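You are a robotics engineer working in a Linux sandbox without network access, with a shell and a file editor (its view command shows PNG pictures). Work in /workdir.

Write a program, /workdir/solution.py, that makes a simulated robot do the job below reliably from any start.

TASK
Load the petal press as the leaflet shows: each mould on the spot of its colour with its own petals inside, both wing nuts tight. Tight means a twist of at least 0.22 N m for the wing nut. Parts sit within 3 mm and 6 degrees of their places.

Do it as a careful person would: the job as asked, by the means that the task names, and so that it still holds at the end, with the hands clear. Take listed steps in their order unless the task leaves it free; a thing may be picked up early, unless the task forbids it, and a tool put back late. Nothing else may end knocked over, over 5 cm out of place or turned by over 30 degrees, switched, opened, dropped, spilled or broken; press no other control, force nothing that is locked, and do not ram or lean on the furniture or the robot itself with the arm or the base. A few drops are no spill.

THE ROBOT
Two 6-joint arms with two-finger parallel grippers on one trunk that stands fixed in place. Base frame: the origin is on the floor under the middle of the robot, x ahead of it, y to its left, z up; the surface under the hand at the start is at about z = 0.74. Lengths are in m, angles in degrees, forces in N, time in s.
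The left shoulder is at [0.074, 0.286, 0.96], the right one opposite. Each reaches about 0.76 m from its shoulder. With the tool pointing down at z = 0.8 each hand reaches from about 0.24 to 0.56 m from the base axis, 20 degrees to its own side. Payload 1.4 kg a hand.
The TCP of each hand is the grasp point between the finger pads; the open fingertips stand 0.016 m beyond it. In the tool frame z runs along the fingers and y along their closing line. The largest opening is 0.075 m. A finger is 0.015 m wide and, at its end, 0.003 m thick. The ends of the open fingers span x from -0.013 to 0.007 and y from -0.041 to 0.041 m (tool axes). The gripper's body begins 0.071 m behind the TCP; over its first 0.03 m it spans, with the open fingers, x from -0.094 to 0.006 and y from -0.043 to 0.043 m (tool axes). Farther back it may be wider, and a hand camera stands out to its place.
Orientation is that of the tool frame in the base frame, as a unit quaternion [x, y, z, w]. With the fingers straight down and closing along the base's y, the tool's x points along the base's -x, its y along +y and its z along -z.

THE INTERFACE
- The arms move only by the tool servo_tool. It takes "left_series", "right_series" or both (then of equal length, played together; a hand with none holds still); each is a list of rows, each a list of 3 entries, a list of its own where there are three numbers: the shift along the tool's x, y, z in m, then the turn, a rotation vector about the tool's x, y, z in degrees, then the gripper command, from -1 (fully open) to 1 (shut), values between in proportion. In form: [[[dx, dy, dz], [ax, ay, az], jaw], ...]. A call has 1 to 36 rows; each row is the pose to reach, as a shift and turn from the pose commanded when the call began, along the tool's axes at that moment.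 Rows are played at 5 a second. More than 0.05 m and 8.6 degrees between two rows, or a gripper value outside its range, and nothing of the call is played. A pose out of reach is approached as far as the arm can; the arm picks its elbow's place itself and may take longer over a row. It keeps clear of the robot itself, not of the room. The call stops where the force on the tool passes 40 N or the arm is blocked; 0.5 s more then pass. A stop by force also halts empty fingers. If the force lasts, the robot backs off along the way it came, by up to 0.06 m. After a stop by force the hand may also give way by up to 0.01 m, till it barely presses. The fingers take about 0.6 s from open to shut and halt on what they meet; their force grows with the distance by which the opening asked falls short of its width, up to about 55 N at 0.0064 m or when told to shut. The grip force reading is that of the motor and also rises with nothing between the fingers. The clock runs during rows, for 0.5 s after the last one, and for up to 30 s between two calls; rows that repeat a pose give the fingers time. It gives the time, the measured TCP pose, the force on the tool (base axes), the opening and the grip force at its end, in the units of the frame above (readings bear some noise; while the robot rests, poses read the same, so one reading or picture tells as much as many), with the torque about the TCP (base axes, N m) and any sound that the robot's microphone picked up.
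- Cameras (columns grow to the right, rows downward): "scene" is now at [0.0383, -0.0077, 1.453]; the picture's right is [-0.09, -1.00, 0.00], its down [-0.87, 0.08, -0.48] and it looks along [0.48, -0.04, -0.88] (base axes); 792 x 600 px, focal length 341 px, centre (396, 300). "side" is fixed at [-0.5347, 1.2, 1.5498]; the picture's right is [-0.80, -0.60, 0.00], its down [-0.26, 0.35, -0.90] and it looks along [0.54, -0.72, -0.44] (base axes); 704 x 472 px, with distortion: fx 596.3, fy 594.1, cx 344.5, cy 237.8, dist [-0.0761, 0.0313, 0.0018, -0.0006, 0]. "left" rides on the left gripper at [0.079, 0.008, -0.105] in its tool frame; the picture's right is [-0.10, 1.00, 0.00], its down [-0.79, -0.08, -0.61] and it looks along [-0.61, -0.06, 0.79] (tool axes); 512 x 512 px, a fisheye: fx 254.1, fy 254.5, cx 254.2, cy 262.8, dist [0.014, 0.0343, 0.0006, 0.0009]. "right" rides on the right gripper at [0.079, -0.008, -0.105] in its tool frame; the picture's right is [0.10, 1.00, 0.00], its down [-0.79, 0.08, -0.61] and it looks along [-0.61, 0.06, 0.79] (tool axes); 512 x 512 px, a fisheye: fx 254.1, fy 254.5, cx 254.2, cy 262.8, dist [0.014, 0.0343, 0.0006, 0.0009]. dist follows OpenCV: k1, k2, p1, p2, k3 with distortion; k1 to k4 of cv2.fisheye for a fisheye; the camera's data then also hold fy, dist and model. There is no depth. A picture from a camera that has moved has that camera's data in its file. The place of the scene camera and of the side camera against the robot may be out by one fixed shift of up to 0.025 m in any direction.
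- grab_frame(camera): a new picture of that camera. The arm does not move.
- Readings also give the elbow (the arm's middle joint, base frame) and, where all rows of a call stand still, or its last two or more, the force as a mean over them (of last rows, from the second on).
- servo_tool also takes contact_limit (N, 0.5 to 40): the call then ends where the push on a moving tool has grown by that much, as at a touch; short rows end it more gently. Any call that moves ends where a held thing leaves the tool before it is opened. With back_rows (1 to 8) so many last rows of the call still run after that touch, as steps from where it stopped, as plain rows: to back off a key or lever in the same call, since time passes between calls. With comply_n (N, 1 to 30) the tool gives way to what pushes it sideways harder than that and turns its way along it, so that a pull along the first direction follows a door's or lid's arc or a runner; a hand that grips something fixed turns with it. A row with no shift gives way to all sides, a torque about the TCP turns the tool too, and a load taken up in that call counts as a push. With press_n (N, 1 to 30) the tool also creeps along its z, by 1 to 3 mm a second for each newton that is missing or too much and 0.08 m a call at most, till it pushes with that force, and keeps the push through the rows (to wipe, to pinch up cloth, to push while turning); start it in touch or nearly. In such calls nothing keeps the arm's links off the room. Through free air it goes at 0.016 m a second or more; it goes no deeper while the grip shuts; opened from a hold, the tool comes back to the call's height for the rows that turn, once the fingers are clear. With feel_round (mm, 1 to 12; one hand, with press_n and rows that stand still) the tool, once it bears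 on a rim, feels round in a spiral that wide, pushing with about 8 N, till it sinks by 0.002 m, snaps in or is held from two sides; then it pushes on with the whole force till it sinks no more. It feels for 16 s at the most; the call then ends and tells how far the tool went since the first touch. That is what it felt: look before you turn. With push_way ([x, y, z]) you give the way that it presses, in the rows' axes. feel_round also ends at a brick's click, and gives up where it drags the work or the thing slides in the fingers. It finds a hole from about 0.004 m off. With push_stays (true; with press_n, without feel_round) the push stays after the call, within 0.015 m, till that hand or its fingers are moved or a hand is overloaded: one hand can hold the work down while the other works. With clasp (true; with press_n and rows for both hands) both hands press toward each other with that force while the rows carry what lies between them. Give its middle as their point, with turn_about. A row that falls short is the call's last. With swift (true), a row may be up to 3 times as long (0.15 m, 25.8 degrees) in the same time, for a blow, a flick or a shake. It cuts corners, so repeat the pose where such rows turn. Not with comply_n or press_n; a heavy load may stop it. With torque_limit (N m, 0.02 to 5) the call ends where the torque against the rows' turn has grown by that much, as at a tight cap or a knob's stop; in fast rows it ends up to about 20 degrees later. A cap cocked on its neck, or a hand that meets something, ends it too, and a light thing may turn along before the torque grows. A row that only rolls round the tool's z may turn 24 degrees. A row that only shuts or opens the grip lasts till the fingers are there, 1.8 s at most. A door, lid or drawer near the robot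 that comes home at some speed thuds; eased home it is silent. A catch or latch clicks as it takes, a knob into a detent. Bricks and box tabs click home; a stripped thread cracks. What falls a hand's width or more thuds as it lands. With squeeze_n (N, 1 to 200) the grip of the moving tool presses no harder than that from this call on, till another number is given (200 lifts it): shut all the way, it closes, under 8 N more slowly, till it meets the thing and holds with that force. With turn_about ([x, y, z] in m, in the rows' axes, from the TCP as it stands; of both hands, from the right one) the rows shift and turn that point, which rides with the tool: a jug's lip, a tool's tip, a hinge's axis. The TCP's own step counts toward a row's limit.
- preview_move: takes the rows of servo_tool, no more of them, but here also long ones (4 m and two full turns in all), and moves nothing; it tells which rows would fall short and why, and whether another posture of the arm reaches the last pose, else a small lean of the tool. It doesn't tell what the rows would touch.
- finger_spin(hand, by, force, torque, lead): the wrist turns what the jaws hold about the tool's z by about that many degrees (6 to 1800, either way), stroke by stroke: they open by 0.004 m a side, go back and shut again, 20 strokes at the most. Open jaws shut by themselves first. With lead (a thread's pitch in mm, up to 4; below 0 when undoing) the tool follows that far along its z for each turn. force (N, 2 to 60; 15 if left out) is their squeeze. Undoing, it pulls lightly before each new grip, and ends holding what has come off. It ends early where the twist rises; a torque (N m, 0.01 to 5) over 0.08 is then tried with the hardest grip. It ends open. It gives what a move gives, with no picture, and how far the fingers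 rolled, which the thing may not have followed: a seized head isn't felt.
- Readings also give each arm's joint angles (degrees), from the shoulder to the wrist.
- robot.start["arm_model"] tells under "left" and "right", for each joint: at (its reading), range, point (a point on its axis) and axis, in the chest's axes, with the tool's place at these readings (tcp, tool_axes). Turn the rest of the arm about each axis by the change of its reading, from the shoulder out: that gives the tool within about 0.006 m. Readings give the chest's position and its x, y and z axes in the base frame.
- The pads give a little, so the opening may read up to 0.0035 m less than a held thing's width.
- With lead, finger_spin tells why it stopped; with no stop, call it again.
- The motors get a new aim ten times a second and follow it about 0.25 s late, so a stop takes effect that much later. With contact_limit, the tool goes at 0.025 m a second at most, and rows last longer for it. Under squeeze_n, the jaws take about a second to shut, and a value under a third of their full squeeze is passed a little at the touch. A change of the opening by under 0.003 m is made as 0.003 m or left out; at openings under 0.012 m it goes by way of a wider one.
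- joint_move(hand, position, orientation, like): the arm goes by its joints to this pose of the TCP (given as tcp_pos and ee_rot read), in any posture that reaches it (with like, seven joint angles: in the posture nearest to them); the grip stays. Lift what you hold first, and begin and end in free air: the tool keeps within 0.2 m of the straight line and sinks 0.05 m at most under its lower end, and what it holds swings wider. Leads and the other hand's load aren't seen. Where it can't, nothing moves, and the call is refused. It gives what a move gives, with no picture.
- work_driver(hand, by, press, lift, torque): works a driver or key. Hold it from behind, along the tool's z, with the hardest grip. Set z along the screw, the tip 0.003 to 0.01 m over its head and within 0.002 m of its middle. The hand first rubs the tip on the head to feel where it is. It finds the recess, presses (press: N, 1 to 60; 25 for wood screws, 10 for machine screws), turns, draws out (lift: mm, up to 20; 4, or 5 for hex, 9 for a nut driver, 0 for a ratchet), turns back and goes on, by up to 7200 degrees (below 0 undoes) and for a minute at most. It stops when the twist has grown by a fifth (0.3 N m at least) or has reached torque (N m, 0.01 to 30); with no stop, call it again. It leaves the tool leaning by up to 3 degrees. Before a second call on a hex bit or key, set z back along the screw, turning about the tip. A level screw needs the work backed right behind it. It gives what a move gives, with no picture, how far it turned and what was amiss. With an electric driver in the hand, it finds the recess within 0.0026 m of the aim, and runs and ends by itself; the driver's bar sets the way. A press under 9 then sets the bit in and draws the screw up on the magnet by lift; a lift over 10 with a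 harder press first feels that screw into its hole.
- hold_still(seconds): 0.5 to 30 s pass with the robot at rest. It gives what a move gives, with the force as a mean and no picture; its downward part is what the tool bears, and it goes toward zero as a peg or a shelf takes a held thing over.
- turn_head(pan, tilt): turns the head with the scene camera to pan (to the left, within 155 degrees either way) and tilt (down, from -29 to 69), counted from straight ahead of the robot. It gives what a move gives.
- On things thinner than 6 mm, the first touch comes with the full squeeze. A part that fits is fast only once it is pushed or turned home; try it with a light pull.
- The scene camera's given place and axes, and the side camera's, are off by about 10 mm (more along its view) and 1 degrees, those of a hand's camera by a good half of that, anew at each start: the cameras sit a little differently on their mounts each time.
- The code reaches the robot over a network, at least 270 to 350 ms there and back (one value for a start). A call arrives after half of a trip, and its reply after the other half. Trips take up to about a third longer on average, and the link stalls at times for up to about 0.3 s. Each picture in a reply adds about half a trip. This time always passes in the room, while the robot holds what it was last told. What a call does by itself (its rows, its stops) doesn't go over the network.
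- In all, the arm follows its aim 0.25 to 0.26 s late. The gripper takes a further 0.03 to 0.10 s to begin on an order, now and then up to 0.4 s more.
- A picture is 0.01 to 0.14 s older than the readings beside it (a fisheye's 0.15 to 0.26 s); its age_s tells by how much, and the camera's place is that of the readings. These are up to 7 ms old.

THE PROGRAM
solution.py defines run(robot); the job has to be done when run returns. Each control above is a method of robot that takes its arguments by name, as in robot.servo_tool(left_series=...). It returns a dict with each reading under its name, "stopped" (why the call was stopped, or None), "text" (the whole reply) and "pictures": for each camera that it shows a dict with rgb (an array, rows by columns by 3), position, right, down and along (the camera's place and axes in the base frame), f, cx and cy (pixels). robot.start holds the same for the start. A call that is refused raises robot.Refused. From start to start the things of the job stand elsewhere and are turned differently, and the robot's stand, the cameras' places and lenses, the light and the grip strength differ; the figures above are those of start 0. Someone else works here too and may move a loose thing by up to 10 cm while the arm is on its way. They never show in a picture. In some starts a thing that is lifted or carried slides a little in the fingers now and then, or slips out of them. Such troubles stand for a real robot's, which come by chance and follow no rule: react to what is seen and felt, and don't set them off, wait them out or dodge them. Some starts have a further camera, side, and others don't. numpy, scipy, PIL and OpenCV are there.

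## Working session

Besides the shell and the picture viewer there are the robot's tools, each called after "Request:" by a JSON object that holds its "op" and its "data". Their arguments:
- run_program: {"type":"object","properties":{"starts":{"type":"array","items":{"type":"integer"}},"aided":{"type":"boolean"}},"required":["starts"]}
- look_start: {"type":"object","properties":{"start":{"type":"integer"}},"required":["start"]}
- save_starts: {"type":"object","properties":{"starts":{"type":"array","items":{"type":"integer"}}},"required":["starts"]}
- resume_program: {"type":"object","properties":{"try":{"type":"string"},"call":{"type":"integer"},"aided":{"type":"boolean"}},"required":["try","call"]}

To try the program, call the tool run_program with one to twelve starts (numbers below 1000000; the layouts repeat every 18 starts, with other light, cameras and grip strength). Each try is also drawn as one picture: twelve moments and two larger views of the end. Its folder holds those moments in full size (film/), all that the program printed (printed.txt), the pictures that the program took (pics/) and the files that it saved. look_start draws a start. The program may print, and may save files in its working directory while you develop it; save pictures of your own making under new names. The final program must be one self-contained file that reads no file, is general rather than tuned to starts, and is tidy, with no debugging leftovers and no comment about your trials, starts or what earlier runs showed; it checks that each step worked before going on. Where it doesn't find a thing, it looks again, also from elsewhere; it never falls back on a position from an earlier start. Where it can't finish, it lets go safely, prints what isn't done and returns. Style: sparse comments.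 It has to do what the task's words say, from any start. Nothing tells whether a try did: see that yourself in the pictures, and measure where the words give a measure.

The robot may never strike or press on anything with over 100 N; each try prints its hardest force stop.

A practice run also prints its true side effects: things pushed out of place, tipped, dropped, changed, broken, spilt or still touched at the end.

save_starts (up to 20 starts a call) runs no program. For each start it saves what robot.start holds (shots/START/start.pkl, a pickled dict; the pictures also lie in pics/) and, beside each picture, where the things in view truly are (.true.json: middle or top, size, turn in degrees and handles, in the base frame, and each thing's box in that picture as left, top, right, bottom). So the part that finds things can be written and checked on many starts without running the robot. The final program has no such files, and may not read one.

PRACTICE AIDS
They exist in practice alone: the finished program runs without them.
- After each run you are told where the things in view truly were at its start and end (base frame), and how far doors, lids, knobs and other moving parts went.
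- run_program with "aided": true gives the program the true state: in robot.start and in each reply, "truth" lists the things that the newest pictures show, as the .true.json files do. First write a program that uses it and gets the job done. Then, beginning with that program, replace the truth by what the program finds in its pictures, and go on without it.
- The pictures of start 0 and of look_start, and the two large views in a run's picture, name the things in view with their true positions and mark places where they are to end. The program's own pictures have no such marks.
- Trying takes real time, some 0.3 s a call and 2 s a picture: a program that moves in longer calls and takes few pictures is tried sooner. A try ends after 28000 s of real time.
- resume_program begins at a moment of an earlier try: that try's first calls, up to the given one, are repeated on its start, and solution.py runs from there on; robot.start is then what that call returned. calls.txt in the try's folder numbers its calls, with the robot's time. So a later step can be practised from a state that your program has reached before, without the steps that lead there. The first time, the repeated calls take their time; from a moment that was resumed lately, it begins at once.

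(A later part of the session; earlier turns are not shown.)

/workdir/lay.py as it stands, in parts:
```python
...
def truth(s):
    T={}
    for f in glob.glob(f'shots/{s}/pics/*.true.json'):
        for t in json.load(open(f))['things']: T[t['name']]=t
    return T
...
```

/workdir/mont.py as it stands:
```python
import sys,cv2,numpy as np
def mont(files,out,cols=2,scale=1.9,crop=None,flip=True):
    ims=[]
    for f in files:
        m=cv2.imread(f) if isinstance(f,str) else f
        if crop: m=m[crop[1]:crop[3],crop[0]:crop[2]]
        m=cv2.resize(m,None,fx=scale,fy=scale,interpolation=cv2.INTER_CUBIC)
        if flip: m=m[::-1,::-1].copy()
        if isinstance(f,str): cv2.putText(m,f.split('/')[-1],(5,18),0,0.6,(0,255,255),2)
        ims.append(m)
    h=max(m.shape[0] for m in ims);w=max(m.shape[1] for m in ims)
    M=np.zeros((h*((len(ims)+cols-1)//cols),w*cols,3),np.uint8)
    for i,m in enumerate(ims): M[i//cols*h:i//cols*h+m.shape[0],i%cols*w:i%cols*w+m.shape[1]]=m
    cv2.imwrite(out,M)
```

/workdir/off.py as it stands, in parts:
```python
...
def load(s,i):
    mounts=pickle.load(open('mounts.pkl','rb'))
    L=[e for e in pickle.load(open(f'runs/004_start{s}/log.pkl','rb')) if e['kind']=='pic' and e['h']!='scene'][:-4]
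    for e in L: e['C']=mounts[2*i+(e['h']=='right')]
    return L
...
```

View /workdir/start0/pics/000_scene.png

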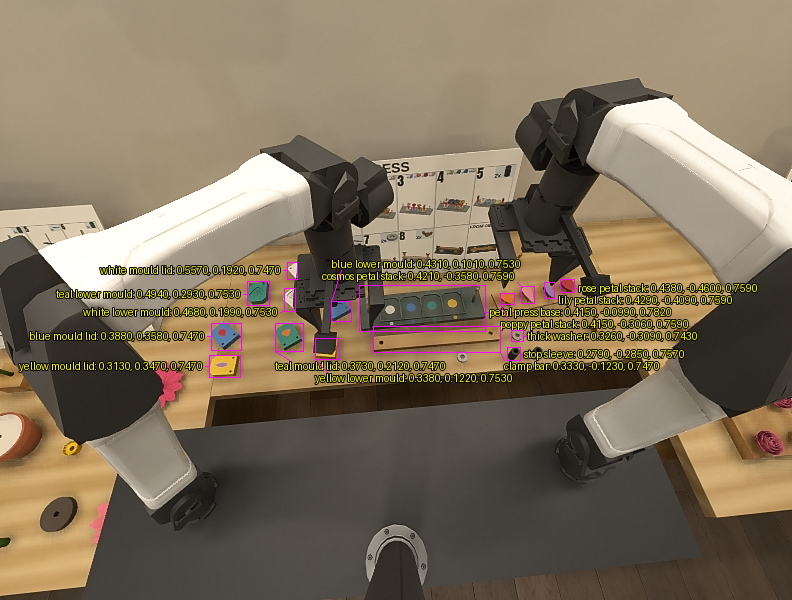

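```bash
cd /workdir && cat an5.py an6.py an7.py an2.py; cat src/probe2.py; ls runs runs/003_start7/pics runs/004_start0; python -c "
from lay import truth
for k,v in truth(0).items(): print(v)"
```

```text
from dev import *
def finger(p,s):
    t0,t1,d1,t2,sl,g0,g1,g2,w=p;zt=16
    lv=lambda d,y0,y1:[(x,s*y,zt-d) for x in(6,6-w-sl*d) for y in(y0,y1)]
    sh=Shape().solid(lv(0,g0,t0)+lv(d1,g1,t1),'black').solid(lv(d1,g1,t1)+lv(60,g2,t2),'black').solid(lv(60,g2,t2)+lv(85,0,30),'black',False).done()
    r=sh.rows;inner=(r[:,7]*s<-.9)|(r[:,13]*s<-.9);front=r[:,0]>.0059
    k=(front&~inner&(r[:,2]>(zt-52)*MM))|(~front&inner&(r[:,2]>(zt-40)*MM))
    sh.rows=r[k];sh.rank=sh.rank[k]*(r[k,2]<.0159);return sh
p=np.array([1.8,6.3,28,19,.9,0,.2,1.5,12])
G=[]
for s in (0,1,3,6,9,13):
    L=[e for e in pickle.load(open(f'runs/004_start{s}/log.pkl','rb')) if e['kind']=='pic']
    for h in('left','right'):
        V=[(View(e['pic']),T_of(e['r'],h),e['r'][h+'_width']) for e in L if e['h']==h][:11]
        G.append([inv(V[0][1])@V[0][0].pose,np.zeros(6),V])
def th(F,v,C,x,w):
    T=v.pose@inv(pose(rot(x[3:])@C[:3,:3],C[:3,3]+x[:3]));return [(f,T@pose(p=(0,s*w/2,0))) for f,s in zip(F,(1,-1))],T
F=[finger(p,1),finger(p,-1)]
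tr=grid(span(.014,.0012),span(.012,.0012),span(.016,.0016),[0],[0],[0])
for g in G:
    sc=0
    for v,_,w in g[2][:2]:
        t,T=th(F,v,g[0],g[1],w);e=v.edges(t);t2=tr.copy();t2[:,:3]=-tr[:,:3]@T[:3,:3].T
        sc=sc+v.sweep(e,[b for a,b in t],T[:3,3],t2)
    g[1]=tr[sc.argmax()].copy()
for win in(2,1.5,1,1,1,1,1):
    DS=[dshape(lambda q:finger(q,s),p,0.005) for s in(1,-1)];F=[d[0] for d in DS];n=len(p)+1;N=n+6*len(G)
    H=np.diag(np.r_[np.ones(n)*.1,np.tile([1/.005**2]*3+[1/(.15*DEG)**2]*3,len(G))]);b=-H@np.r_[np.zeros(n),np.concatenate([g[1] for g in G])];H[4,4]=1e6;rs=[]
    for k,g in enumerate(G):
        for v,_,w in g[2]:
            t,T=th(F,v,g[0],g[1],w);e=v.edges(t,spacing=3);P,gr,r,W,uv,nn=linear(v,e,[b for a,b in t],win);R=T[:3,:3]
            A=np.zeros((len(e),N));A[:,n+6*k:n+6*k+6]=-np.c_[gr@R,np.cross(P-v.pose[:3,3],gr)@R]
            for i in(0,1):
                m=e.owner==i;A[m,:n-1]=np.einsum('ni,nik->nk',gr[m]@R,DS[i][2][DS[i][1].query(e.P[m])[1]])
            A[:,n-1]=0
            H+=A.T*W@A;b+=A.T*W@r;rs.append(np.c_[r,W])
    d=np.linalg.solve(H,b);p+=d[:n-1];rs=np.concatenate(rs)
    for k,g in enumerate(G): g[1]+=d[n+6*k:n+6*k+6]
    print(p,d[n-1],np.sqrt((rs[:,0]**2*rs[:,1]).sum()/rs[:,1].sum()),rs[:,1].mean())
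print(np.array([np.r_[g[1][:3]/MM,g[1][3:]/DEG,(g[0][:3,3]+g[1][:3])/MM] for g in G]))
pickle.dump([pose(rot(g[1][3:])@g[0][:3,:3],g[0][:3,3]+g[1][:3]) for g in G],open('mounts.pkl','wb'))
g=G[9];mont([draw(v,th(F,v,g[0],g[1],w)[0],s=2,crop=(70,210,440,460),gamma=.6) for v,_,w in g[2][:2]],'a.png',2,1,flip=False)
from off import *
SH={n:kind(n)[1](PAR[kind(n)[0]]) for n in truth(0) if kind(n)[0]}
res={}
for i,s in enumerate(STARTS):
    tr=truth(s);names=[n for n in SH if n in tr];th=[(SH[n],flat(*tr[n]['centre'][:2],TABLE,tr[n]['yaw']*DEG)) for n in names];poses=[T for _,T in th]
    out=[];sup=[];t0=time.time()
    for e in load(s,i):
        v=View(e['pic']);h=e['h'];v.pose=T_of(e['r'],h)@e['C'];w=e['r'][h+'_width']
        for lim,st in((6,.85),(1,.5)):
            ed=v.edges(th,grip(v.pose@inv(e['C']),w),spacing=14);ed=ed[(ed.inner!=ed.outer)&~ed.shiny]
            if lim==6:
                t=grid([0],[0],[0],*[span(lim*DEG,st*DEG)]*2,span(lim*DEG,1.2*DEG))
            else: t=grid([0],[0],span(.012,.003),*[span(1.5*DEG,st*DEG)]*2,span(lim*DEG,DEG))
            x=t[v.sweep(ed,poses,v.pose[:3,3],t).argmax()];v.pose=pose(rot(-x[3:])@v.pose[:3,:3],v.pose[:3,3]-x[:3])
        for win in((6,5,4,3,2.5,2),(3,2,1.4,1,.8,.7)):
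            ed=v.edges(th,grip(v.pose@inv(e['C']),w));C=v.pose
            x,H,ok=v.fit(ed,lambda x:(pose(rot(x[3:])@C[:3,:3],C[:3,3]+x[:3]),poses),[np.eye(6)]+[np.zeros((6,6))]*len(th),np.diag([1e4]*3+[400]*3),np.zeros(6),win)
        out.append((v.pose,ok.mean()));sup.append(ok.mean())
    print(s,np.array(sup),(time.time()-t0)/len(sup))
    res[s]=dict(cams=out,names=names,poses=poses)
pickle.dump(res,open('res.pkl','wb'))
cv2.imwrite('a.png',draw(v,th,grip(v.pose@inv(e['C']),w),crop=(0,0,512,330)))
from off import *
res=pickle.load(open('res.pkl','rb'));PAR={k:np.array(v,float) for k,v in PAR.items()}
off={};n=0
for k in PAR: off[k]=n;n+=len(PAR[k])
VV={s:[(View(e['pic']),e) for e in load(s,i)][:25] for i,s in enumerate(STARTS)}
for s in VV:
    for (v,e),c in zip(VV[s],res[s]['cams']): v.pose=c[0];v.image=v.image.astype('f2');e['pic']=None
LP={s:np.zeros(12) for s in VV}
for win in eval(sys.argv[1]):
    DS={nm:dshape(kind(nm)[1],PAR[kind(nm)[0]]) for nm in res[0]['names']}
    HG=np.eye(n)*1.;bG=np.zeros(n);keep={};rs=[]
    for s in VV:
        names,poses=res[s]['names'],res[s]['poses'];th=[(DS[a][0],T) for a,T in zip(names,poses)]
        o=n+12;c=o+3*len(names);N=c+6*len(VV[s])
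        H=np.diag(np.r_[np.zeros(n),np.ones(12)*float(sys.argv[2]),np.tile([1e6,1e6,1e3],len(names)),np.ones(N-c)*100]);b=np.zeros(N);sup=[]
        H[n+5,n+5]=H[n+11,n+11]=1
        for k,(v,e) in enumerate(VV[s]):
            im=v.image;v.image=im.astype('f4')
            ed=v.edges(th,grip(v.pose@inv(e['C']),e['r'][e['h']+'_width']),spacing=3);P,g,r,W,uv,nn=linear(v,ed,poses,win);v.image=im
            A=np.zeros((len(ed),N));A[:,c+6*k:c+6*k+6]=-np.c_[g,np.cross(P-v.pose[:3,3],g)]
            j=n+6*(e['h']=='right');xy=(uv-v.lens.c)/v.lens.f
            lum=COLOURS.sum(1);sg=np.sign(lum[ed.inner]-lum[ed.outer])*~ed.shiny
            A[:,j:j+6]=np.c_[nn,nn*xy,(nn*xy).sum(1)*(xy**2).sum(1),sg]
            for i,nm in enumerate(names):
                m=ed.owner==i
                if not m.any(): continue
                A[m,o+3*i:o+3*i+3]=np.c_[g[m,:2],np.cross(P[m]-poses[i][:3,3],g[m])[:,2]];kk=kind(nm)[0]
                A[m,off[kk]:off[kk]+len(PAR[kk])]=np.einsum('ni,nik->nk',g[m]@poses[i][:3,:3],DS[nm][2][DS[nm][1].query(ed.P[m])[1]])
            H+=A.T*W@A;b+=A.T*W@r;rs.append(np.c_[r,W]);sup.append(W.sum()/ed.weight.sum())
        Hi=np.linalg.inv(H[n:,n:]);HG+=H[:n,:n]-H[:n,n:]@Hi@H[n:,:n];bG+=b[:n]-H[:n,n:]@Hi@b[n:];keep[s]=(Hi,H[n:,:n],b[n:],sup)
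    for k,js in(('base',(12,13)),('bar',(0,2)),('lid',(3,)),('sleeve',(1,)),('washer',(1,))):
        for j in js: HG[off[k]+j,off[k]+j]+=1e7
    dG=np.linalg.solve(HG,bG)
    for k in PAR: PAR[k]+=dG[off[k]:off[k]+len(PAR[k])]
    for s in VV:
        Hi,Hc,b,sup=keep[s];d=Hi@(b-Hc@dG);LP[s]+=d[:12];LP[s][[5,11]]=d[[5,11]];m=len(res[s]['names'])
        for i in range(m):
            x=d[12+3*i:15+3*i];T=res[s]['poses'][i];res[s]['poses'][i]=pose(rot_axis(2,x[2])@T[:3,:3],T[:3,3]+[x[0],x[1],0])
        for k,(v,e) in enumerate(VV[s]):
            x=d[12+3*m+6*k:][:6];v.pose=pose(rot(x[3:])@v.pose[:3,:3],v.pose[:3,3]+x[:3]);l=d[6*(e['h']=='right'):]
            v.lens.c=v.lens.c+l[:2];v.lens.f=v.lens.f+l[2:4];v.lens.k=v.lens.k+[l[4]/254,0,0,0]
        res[s]['cams']=[(v.pose,q) for (v,e),q in zip(VV[s],sup)];res[s]['lens']=[v.lens.__dict__ for v,e in VV[s]]
    rs=np.concatenate(rs);print(win,np.sqrt((rs[:,0]**2*rs[:,1]).sum()/rs[:,1].sum()),rs[:,1].mean())
for k in PAR: print(k,PAR[k])
for s in VV: print(s,LP[s],np.sort(keep[s][3])[:4])
pickle.dump(res,open('res.pkl','wb'));pickle.dump(PAR,open('par.pkl','wb'))
import pickle,sys,glob
sys.path.insert(0,'src')
from kin import *
np.set_printoptions(precision=2,suppress=True,linewidth=200)
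def T_of(r,h): return pose(Rotation.from_quat(r[h+'_ee_rot']).as_matrix(), r[h+'_tcp_pos'])
ch={'left':Chain(1),'right':Chain(-1)}
def fuse(r,h):
    c=ch[h];q=c.joints(r[h+'_joint angles']);T,P,A=c.frames(q);J=c.jacobian(q);M=T_of(r,h)
    Je=np.zeros((3,6));Je[:,:2]=np.cross(A[:2],P[2]-P[:2]).T
    H=np.r_[np.eye(6)/5e-4,J[:3]/1e-4,J[3:]/8e-4,Je/2e-4]
    e=np.r_[np.zeros(6),(M[:3,3]-T[:3,3])/1e-4,rotvec(M[:3,:3]@T[:3,:3].T)/8e-4,(r[h+'_elbow']-P[2])/2e-4]
    return q+np.linalg.lstsq(H,e,rcond=None)[0]
if __name__=='__main__':
  for i,d in enumerate(sorted(glob.glob('runs/'+sys.argv[1]+'_*'))):
    L=pickle.load(open(d+'/log.pkl','rb'))
    if i==0:
        for e in L:
            if e['tag']=='ramp': print('%.1f'%np.degrees(e['q']-L[0]['q'])[0],np.degrees(fuse(e['r'],e['h'])-L[0]['q']))
    for tag in sorted(set(e['tag'] for e in L)-{'ramp'}):
        E=np.array([np.r_[np.degrees(fuse(e['r'],e['h'])-e['q']),1000*(e['r'][e['h']+'_tcp_pos']-ch[e['h']].fk(e['q'])[:3,3])] for e in L if e['tag']==tag])
        print(tag,E.mean(0),E.std(0))
import time, pickle, os
LOG=[]
def T_of(r,h):
    return pose(Rotation.from_quat(r[h+'_ee_rot']).as_matrix(), r[h+'_tcp_pos'])
def run(robot):
    np.set_printoptions(precision=4,suppress=True)
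    t0=time.time();print('begin',t0)
    r=robot.start
    ch={'left':Chain(1),'right':Chain(-1)}
    cmd={};last=[r]
    truth={t['name']:t for t in r['truth']}
    bx,by,_=truth['petal press base']['centre']
    rng=np.random.default_rng(int(bx*1e4+abs(by)*1e3))
    def goq(h,q,jaw=-1,hold=0,tag=''):
        q0=ch[h].ik(cmd[h])[0]
        n=1
        while True:
            Ts=[ch[h].fk(q0+(q-q0)*k/n) for k in range(n+1)]
            d=[untwist(inv(a)@b) for a,b in zip(Ts,Ts[1:])]
            if max(max(norm(x[:3])/0.045,norm(x[3:])/DEG/8) for x in d)<1: break
            n+=1
        rows=[]
        for T in Ts[1:]+[Ts[-1]]*hold:
            x=untwist(inv(cmd[h])@T);rows.append([x[:3].tolist(),np.degrees(x[3:]).tolist(),jaw])
        r=robot.servo_tool(**{h+'_series':rows})
        cmd[h]=Ts[-1];last[0]=r
        LOG.append(dict(kind='move',h=h,q=q,r=r,n=len(rows),tag=tag))
        if r['stopped']: print(r['stopped'])
        return r
    def go(h,T,jaw=-1):
        q,m=ch[h].ik(T)
        assert m>0,(T,q,m)
        return goq(h,q,jaw)
    def grab(c):
        r=robot.grab_frame(camera=c)
        LOG.append(dict(kind='pic',h=c,pic=dict(r['pictures'][c]),r=last[0],truth=r.get('truth')))
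    park={h:ch[h].fk(np.radians([75*ch[h].side,-5,110,75,0,0])) for h in ch}
    for h in ch:
        T=park[h]
        r=robot.joint_move(hand=h,position=T[:3,3].tolist(),orientation=Rotation.from_matrix(T[:3,:3]).as_quat().tolist())
        cmd[h]=T;LOG.append(dict(kind='move',h=h,q=ch[h].ik(T)[0],r=r,n=0,tag='jm'))
    last[0]=robot.turn_head(pan=0,tilt=58);grab('scene')
    for h in ch:
        s=ch[h].side
        go(h,pose(DOWN,(0.3,0.2*s,0.93)))
        k=0
        while k<11:
            p=np.array([rng.uniform(bx-0.12,bx-0.01),by+s*rng.uniform(-0.05,0.35),rng.uniform(0.86,0.88)])
            T=pose(rot_axis(2,rng.uniform(-1.5,1.5))@rot_axis(1,rng.uniform(-0.45,0.1))@rot_axis(0,rng.uniform(-.1,.1))@DOWN,p)
            if ch[h].ik(T)[1]<0.08: continue
            go(h,T,[-1,1,0][k%3]);grab(h);k+=1
        T=pose(rot_axis(2,-0.6*s)@rot_axis(1,-0.1)@DOWN,(min(bx-0.04,0.42),max(0.05,by+0.1) if s>0 else min(by,-0.05),0.86))
        go(h,T);q=ch[h].ik(T)[0];grab(h)
        if h=='right':
            for a in [0.3,0.6,0.9,1.2,1.5,1.5,1.2,.9,.6,.3,0,-.3,-.6,-.9,-1.2,-1.5,-1.5,-1,-.5,0,.5,1]:
                goq(h,q+a*DEG*np.array([1,1,-1,1,1,1]),tag='hyst')
                if a in(1.5,0,-1.5,-.6): grab(h)
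        go(h,pose(DOWN,(0.3,0.2*s,0.93)))
        go(h,park[h])
    go('left',pose(DOWN,(0.27,0.10,0.93)))
    go('right',pose(DOWN,(0.27,-0.2,0.93)))
    for yaw,y,z,tl in((1.45,-0.06,0.88,-0.5),(1.45,-0.07,0.99,-0.8)):
        go('right',pose(rot_axis(2,yaw)@rot_axis(1,tl)@DOWN,(0.28,y,z)));grab('right');grab('left')
    grab('scene')
    pickle.dump(LOG,open('log.pkl','wb'))
    print('end',time.time(),time.time()-t0)
runs:
002_start7
003_start7
004_start0
004_start1
004_start13
004_start3
004_start6
004_start9
005_start2
005_start7
006_start8

runs/003_start7/pics:
000_left.json
000_left.png
000_right.json
000_right.png
000_scene.json
000_scene.png
000_side.json
000_side.png
002_left.json
002_left.png
004_left.json
004_left.png
007_left.json
007_left.png
009_left.json
009_left.png
013_right.json
013_right.png
015_right.json
015_right.png
017_right.json
017_right.png
021_right.json
021_right.png
023_right.json
023_right.png
027_right.json
027_right.png
029_right.json
029_right.png
030_scene.json
030_scene.png

runs/004_start0:
calls.txt
film
film.png
log.pkl
pics
printed.txt
solution.py
{'name': 'petal press base', 'centre': [0.415, -0.099, 0.782], 'size': [0.29, 0.085, 0.084], 'yaw': -89.0, 'tilt': 0, 'foot_top_z': [0.74, 0.824], 'box': [95, 218, 263, 290]}
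{'name': 'white lower mould', 'centre': [0.468, 0.199, 0.753], 'size': [0.044, 0.054, 0.027], 'yaw': -45.0, 'tilt': 0, 'foot_top_z': [0.74, 0.767]}
{'name': 'cosmos petal stack', 'centre': [0.421, -0.358, 0.759], 'size': [0.024, 0.042, 0.007], 'yaw': -82.0, 'tilt': 0, 'foot_top_z': [0.756, 0.763], 'box': [53, 260, 69, 278]}
{'name': 'white mould lid', 'centre': [0.557, 0.192, 0.747], 'size': [0.044, 0.054, 0.014], 'yaw': -143.0, 'tilt': 0, 'foot_top_z': [0.74, 0.754], 'box': [323, 289, 337, 311]}
{'name': 'blue lower mould', 'centre': [0.431, 0.101, 0.753], 'size': [0.044, 0.054, 0.027], 'yaw': 27.0, 'tilt': 0, 'foot_top_z': [0.74, 0.767], 'box': [274, 233, 313, 269]}
{'name': 'rose petal stack', 'centre': [0.438, -0.46, 0.759], 'size': [0.031, 0.035, 0.007], 'yaw': -82.0, 'tilt': 0, 'foot_top_z': [0.756, 0.763], 'box': [27, 271, 40, 286]}
{'name': 'blue mould lid', 'centre': [0.388, 0.358, 0.747], 'size': [0.044, 0.054, 0.014], 'yaw': -47.0, 'tilt': 0, 'foot_top_z': [0.74, 0.754], 'box': [415, 198, 448, 236]}
{'name': 'teal lower mould', 'centre': [0.494, 0.293, 0.753], 'size': [0.044, 0.054, 0.027], 'yaw': 92.0, 'tilt': 0, 'foot_top_z': [0.74, 0.767], 'box': [380, 256, 404, 284]}
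{'name': 'poppy petal stack', 'centre': [0.415, -0.306, 0.759], 'size': [0.034, 0.027, 0.007], 'yaw': -82.0, 'tilt': 0, 'foot_top_z': [0.756, 0.763], 'box': [72, 258, 86, 273]}
{'name': 'teal mould lid', 'centre': [0.373, 0.212, 0.747], 'size': [0.044, 0.054, 0.014], 'yaw': -62.0, 'tilt': 0, 'foot_top_z': [0.74, 0.754], 'box': [342, 191, 379, 233]}
{'name': 'yellow lower mould', 'centre': [0.338, 0.122, 0.753], 'size': [0.044, 0.054, 0.027], 'yaw': -98.0, 'tilt': 0, 'foot_top_z': [0.74, 0.767], 'box': [291, 177, 329, 216]}
{'name': 'lily petal stack', 'centre': [0.429, -0.409, 0.759], 'size': [0.017, 0.043, 0.007], 'yaw': -82.0, 'tilt': 0, 'foot_top_z': [0.756, 0.763], 'box': [39, 265, 53, 283]}
{'name': 'yellow mould lid', 'centre': [0.313, 0.347, 0.747], 'size': [0.044, 0.054, 0.014], 'yaw': -3.0, 'tilt': 0, 'foot_top_z': [0.74, 0.754], 'box': [416, 161, 456, 197]}
{'name': 'clamp bar', 'centre': [0.333, -0.123, 0.747], 'size': [0.284, 0.032, 0.014], 'yaw': -90.0, 'tilt': 0, 'foot_top_z': [0.74, 0.754], 'box': [72, 186, 240, 231]}
{'name': 'stop sleeve', 'centre': [0.279, -0.285, 0.757], 'size': [0.018, 0.018, 0.034], 'yaw': 20.0, 'tilt': 0, 'foot_top_z': [0.74, 0.774], 'box': [45, 188, 66, 207]}
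{'name': 'thick washer', 'centre': [0.326, -0.309, 0.743], 'size': [0.024, 0.024, 0.006], 'yaw': -65.0, 'tilt': 0, 'foot_top_z': [0.74, 0.746], 'box': [55, 213, 67, 228]}
```

```bash
cd /workdir && python -c "
from mont import mont
import glob
f=sorted(glob.glob('runs/003_start7/pics/0[0-2][1-9]_*.png'));print(f)
mont(f,'a.png',4,1,crop=(0,0,512,400))"; python lay.py >/dev/null; cp a.png b.png;  python -c "
from mont import mont
import glob
f=sorted(glob.glob('runs/003_start7/pics/0[0-2][1-9]_*.png'))
mont(f,'a.png',4,1,crop=(0,0,512,400))"
```

```text
['runs/003_start7/pics/002_left.png', 'runs/003_start7/pics/004_left.png', 'runs/003_start7/pics/007_left.png', 'runs/003_start7/pics/009_left.png', 'runs/003_start7/pics/013_right.png', 'runs/003_start7/pics/015_right.png', 'runs/003_start7/pics/017_right.png', 'runs/003_start7/pics/021_right.png', 'runs/003_start7/pics/023_right.png', 'runs/003_start7/pics/027_right.png', 'runs/003_start7/pics/029_right.png']
```

View /workdir/a.png

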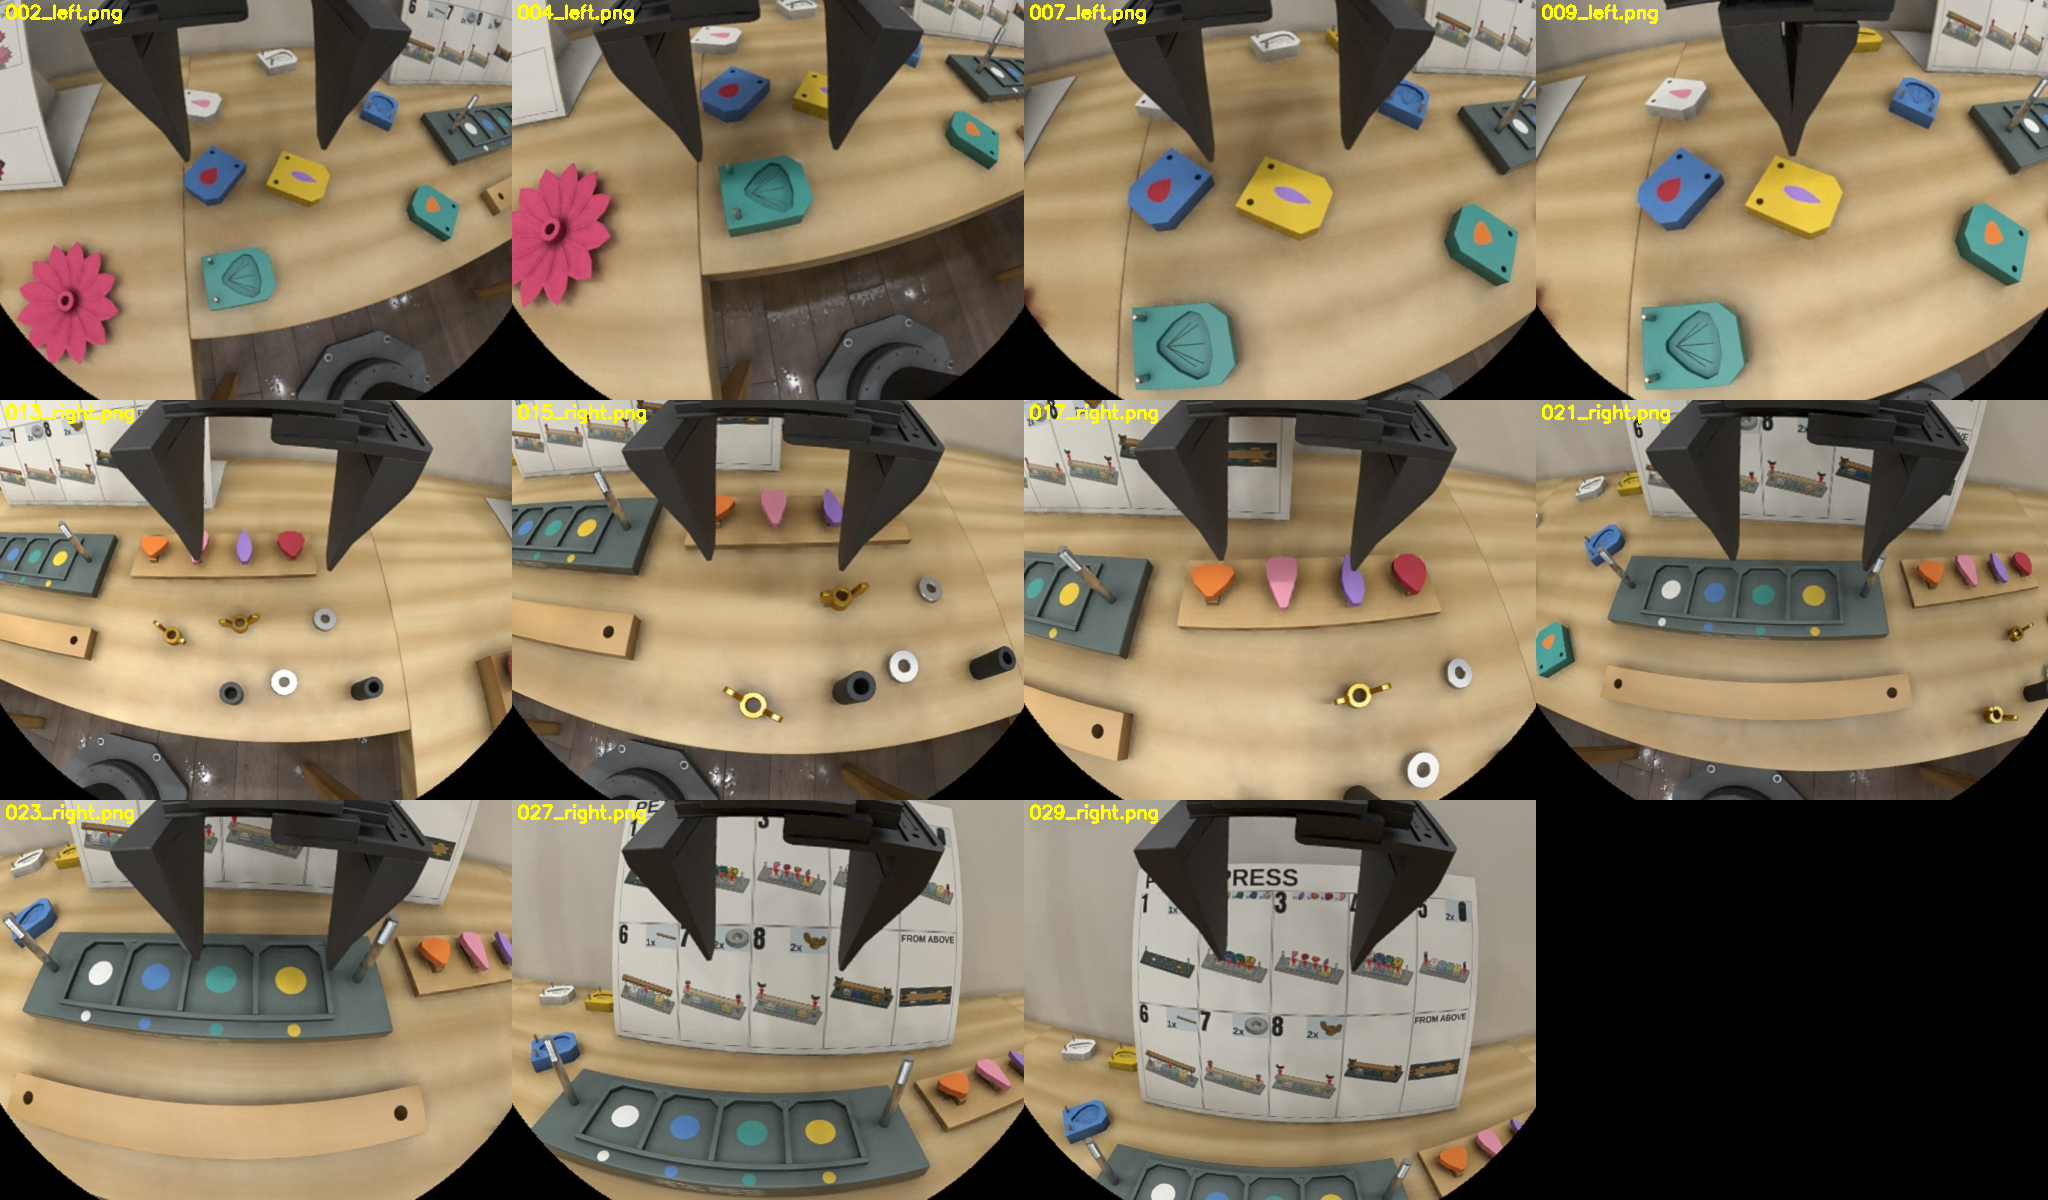

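View /workdir/b.png

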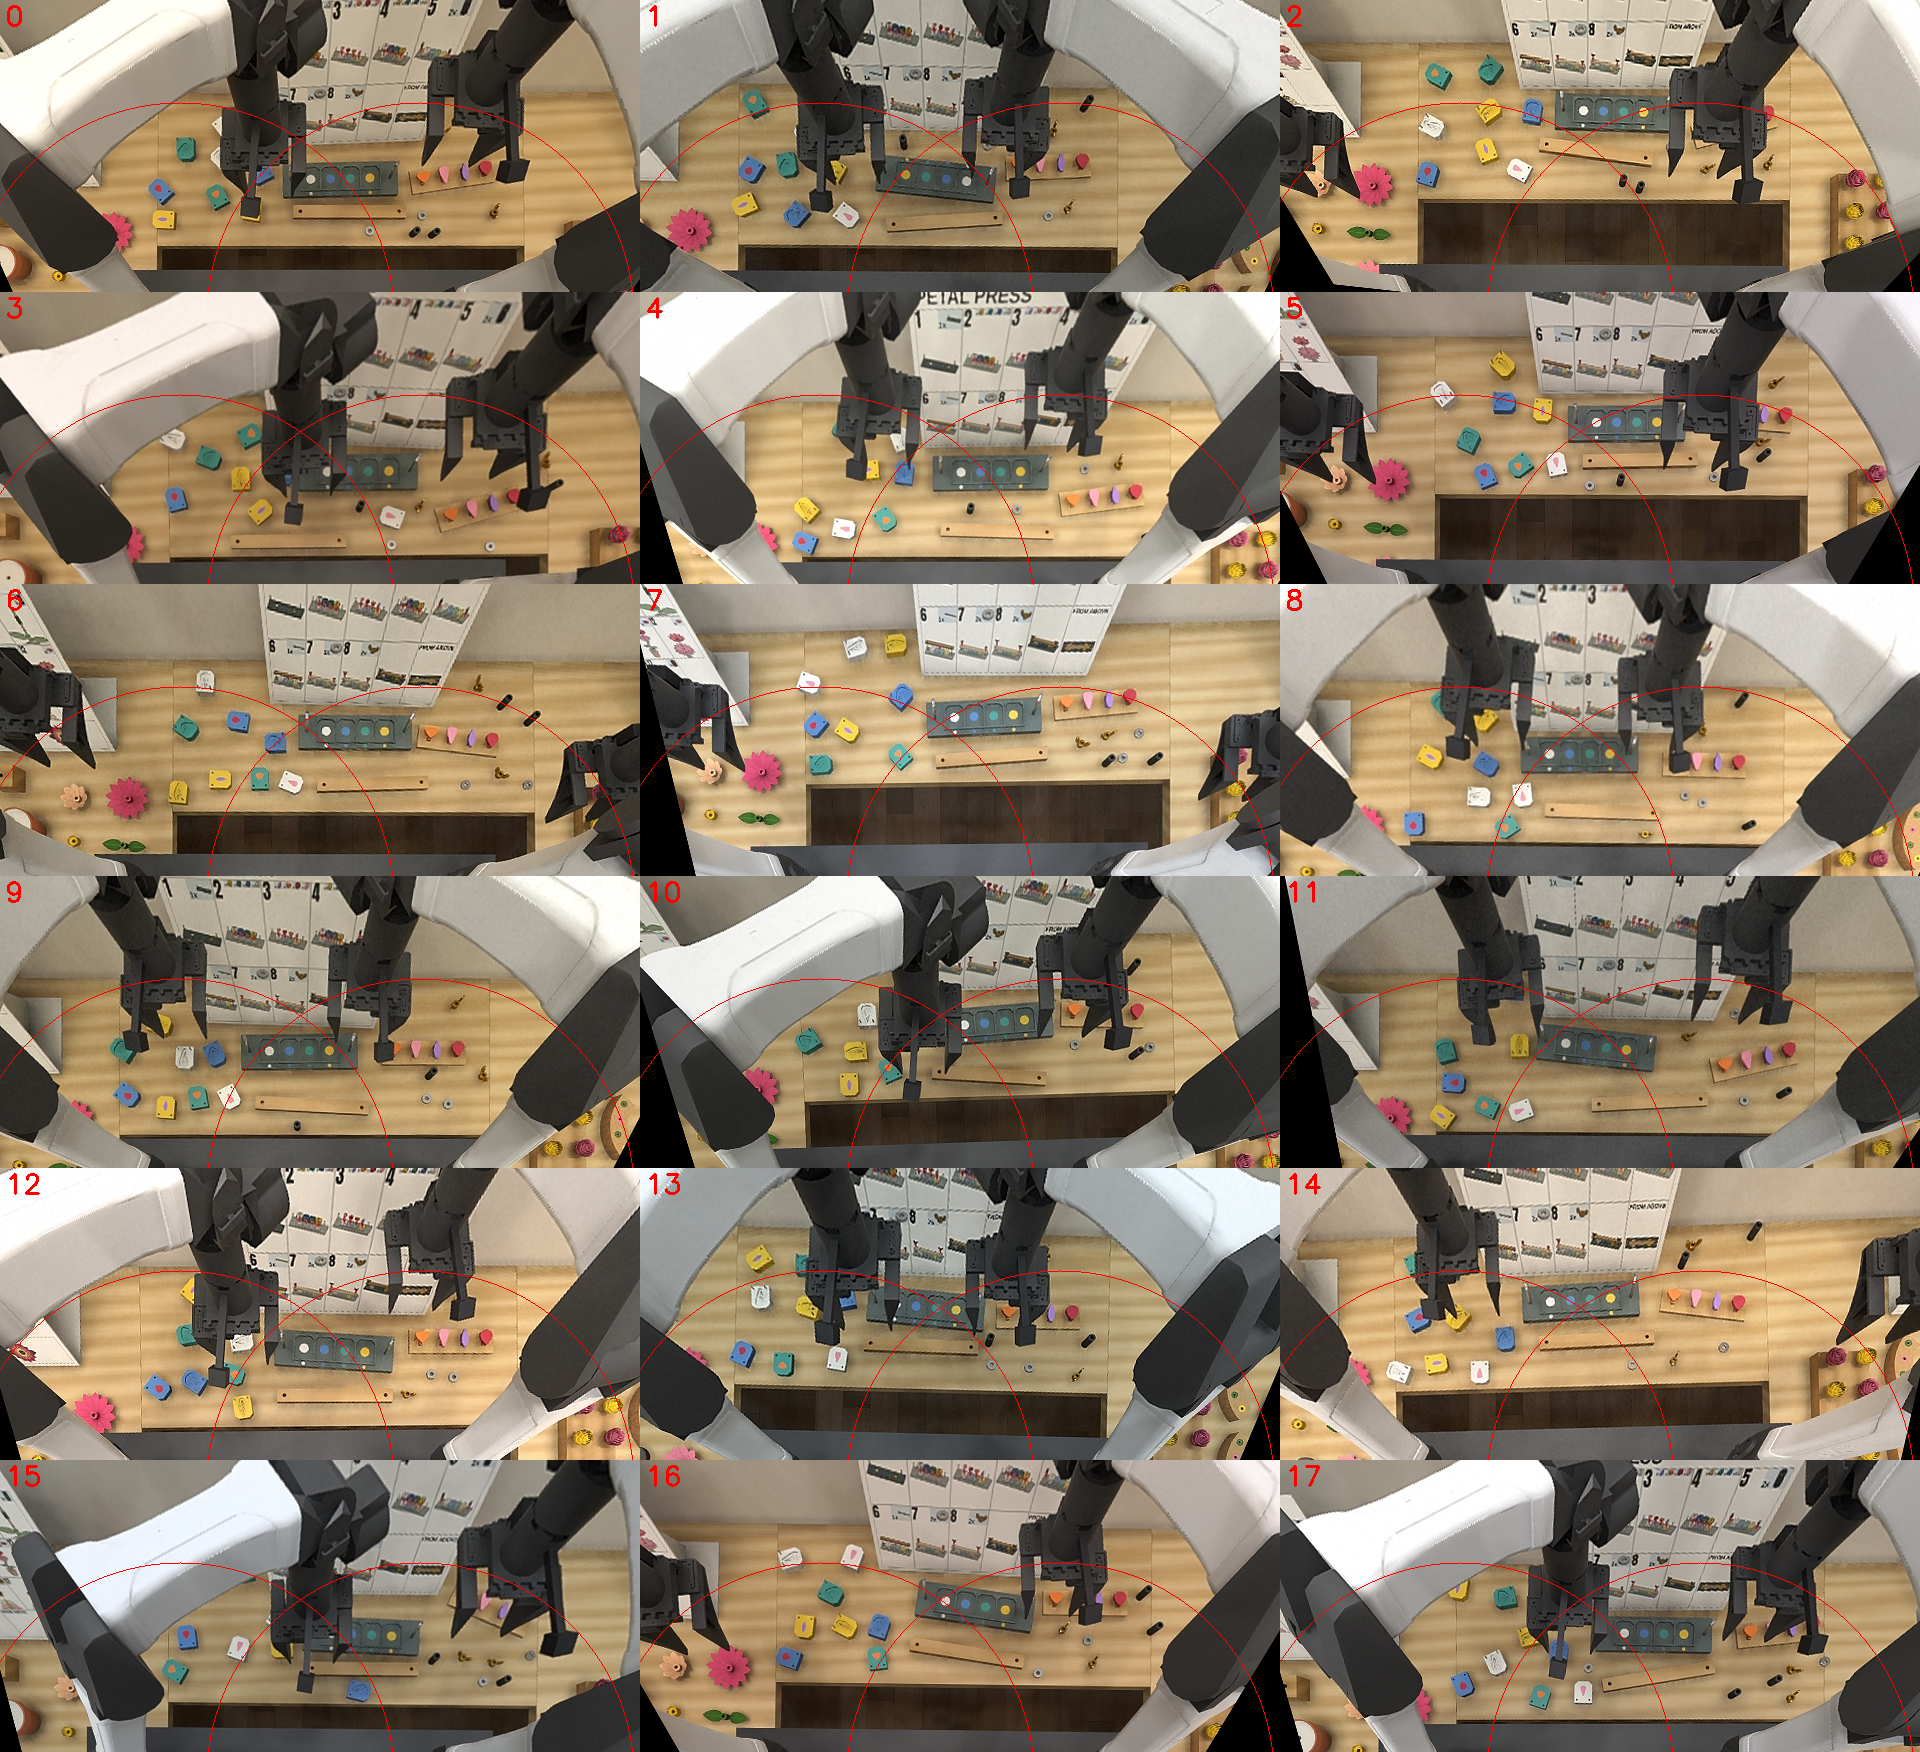

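```bash
cd /workdir && python - <<'E'
import pickle
P=pickle.load(open('par.pkl','rb'))
P['base']=[16,11,4,-37,125,3.5,20,23,28,9,102,32,84,145,42.5]
P['lower']=[22,27,9,16,15.5,-19.5,2,1.2,27]
pickle.dump(P,open('par.pkl','wb'))
E
python an6.py >/dev/null; cp res.pkl res0.pkl; cp par.pkl par0.pkl; python an7.py "(1.2,1,.8,.8,.8,.8)" 1e6; cp res.pkl resA.pkl; cp par.pkl parA.pkl;  python an7.py "(1,.8,.8,.8,.8,.8)" 0.01
```

```text
1.2 0.5342243523812978 0.5134932105377927
1 0.4146985653940468 0.5145291684352987
0.8 0.39153634446815877 0.5053189170500966
0.8 0.38946557883524446 0.5064151421393115
0.8 0.389141839645794 0.5067313197812303
0.8 0.3884751407996877 0.5066892175894964
base [ 15.37  10.84   4.01 -37.04 124.59   3.51  20.4   22.87  27.71   8.28 101.41  31.57  84.   145.    41.97]
lid [ 22.11  27.09   9.16  14.    15.53 -19.56   2.4 ]
lower [ 22.13  27.16   9.2   15.46  15.54 -19.57   1.99   0.47  26.24]
bar [142.    16.04  14.   124.4    4.84]
sleeve [ 8.89 34.    4.87]
washer [11.5  6.   4.9]
0 [-0.    0.    0.   -0.   -0.    0.19  0.    0.    0.   -0.    0.    0.16] [0.65 0.67 0.67 0.68]
1 [-0.    0.    0.   -0.   -0.    0.19  0.   -0.    0.   -0.    0.    0.2 ] [0.52 0.66 0.67 0.69]
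3 [-0.    0.    0.   -0.   -0.    0.14  0.    0.    0.   -0.    0.    0.21] [0.51 0.55 0.56 0.65]
6 [-0.    0.    0.   -0.   -0.    0.18  0.    0.    0.   -0.    0.    0.12] [0.68 0.68 0.69 0.69]
9 [-0.    0.    0.   -0.   -0.    0.15  0.    0.    0.   -0.    0.    0.24] [0.63 0.64 0.64 0.65]
13 [-0.    0.    0.   -0.   -0.    0.14  0.    0.    0.   -0.   -0.    0.14] [0.7 0.7 0.7 0.7]
1 0.4080943491441449 0.5164424116611461
0.8 0.3865154330870928 0.5070287937180079
0.8 0.38573851369931056 0.5077312743393096
0.8 0.3850752313261874 0.5082635139708994
0.8 0.3842305166097919 0.5075915775784247
0.8 0.38411315956245085 0.5080740889762122
base [ 15.4   10.84   4.01 -37.05 124.47   3.54  20.47  22.86  27.72   8.27 101.41  31.58  84.   145.    41.99]
lid [ 22.12  27.11   9.17  14.    15.52 -19.55   2.4 ]
lower [ 22.13  27.16   9.2   15.52  15.52 -19.56   1.99   0.42  26.34]
bar [142.    16.08  14.   124.4    4.84]
sleeve [ 8.89 34.    4.86]
washer [11.46  6.    4.9 ]
0 [-0.2   0.05 -1.38 -3.12  0.58  0.19  1.49  1.46 -0.8  -1.83  1.07  0.16] [0.65 0.67 0.67 0.68]
1 [ 0.11  0.56 -1.79 -3.67  0.9   0.18 -0.5  -0.1  -0.74 -1.87  0.49  0.2 ] [0.53 0.66 0.68 0.69]
3 [-1.25 -0.52 -2.01 -3.44  0.41  0.14  2.35  1.58 -1.45 -2.8   1.28  0.21] [0.51 0.55 0.56 0.65]
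6 [-0.56  1.22 -1.16 -2.83  0.59  0.17  1.54  1.04 -1.16 -2.47  1.44  0.12] [0.68 0.68 0.69 0.69]
9 [-0.17  0.12 -0.78 -1.37  0.17  0.14  1.28  0.22 -1.34 -2.31  1.04  0.23] [0.64 0.64 0.64 0.66]
13 [-0.76  0.52 -0.21 -0.76  0.1   0.14 -0.79  0.45 -2.13 -3.28  0.64  0.13] [0.69 0.7  0.7  0.7 ]
```

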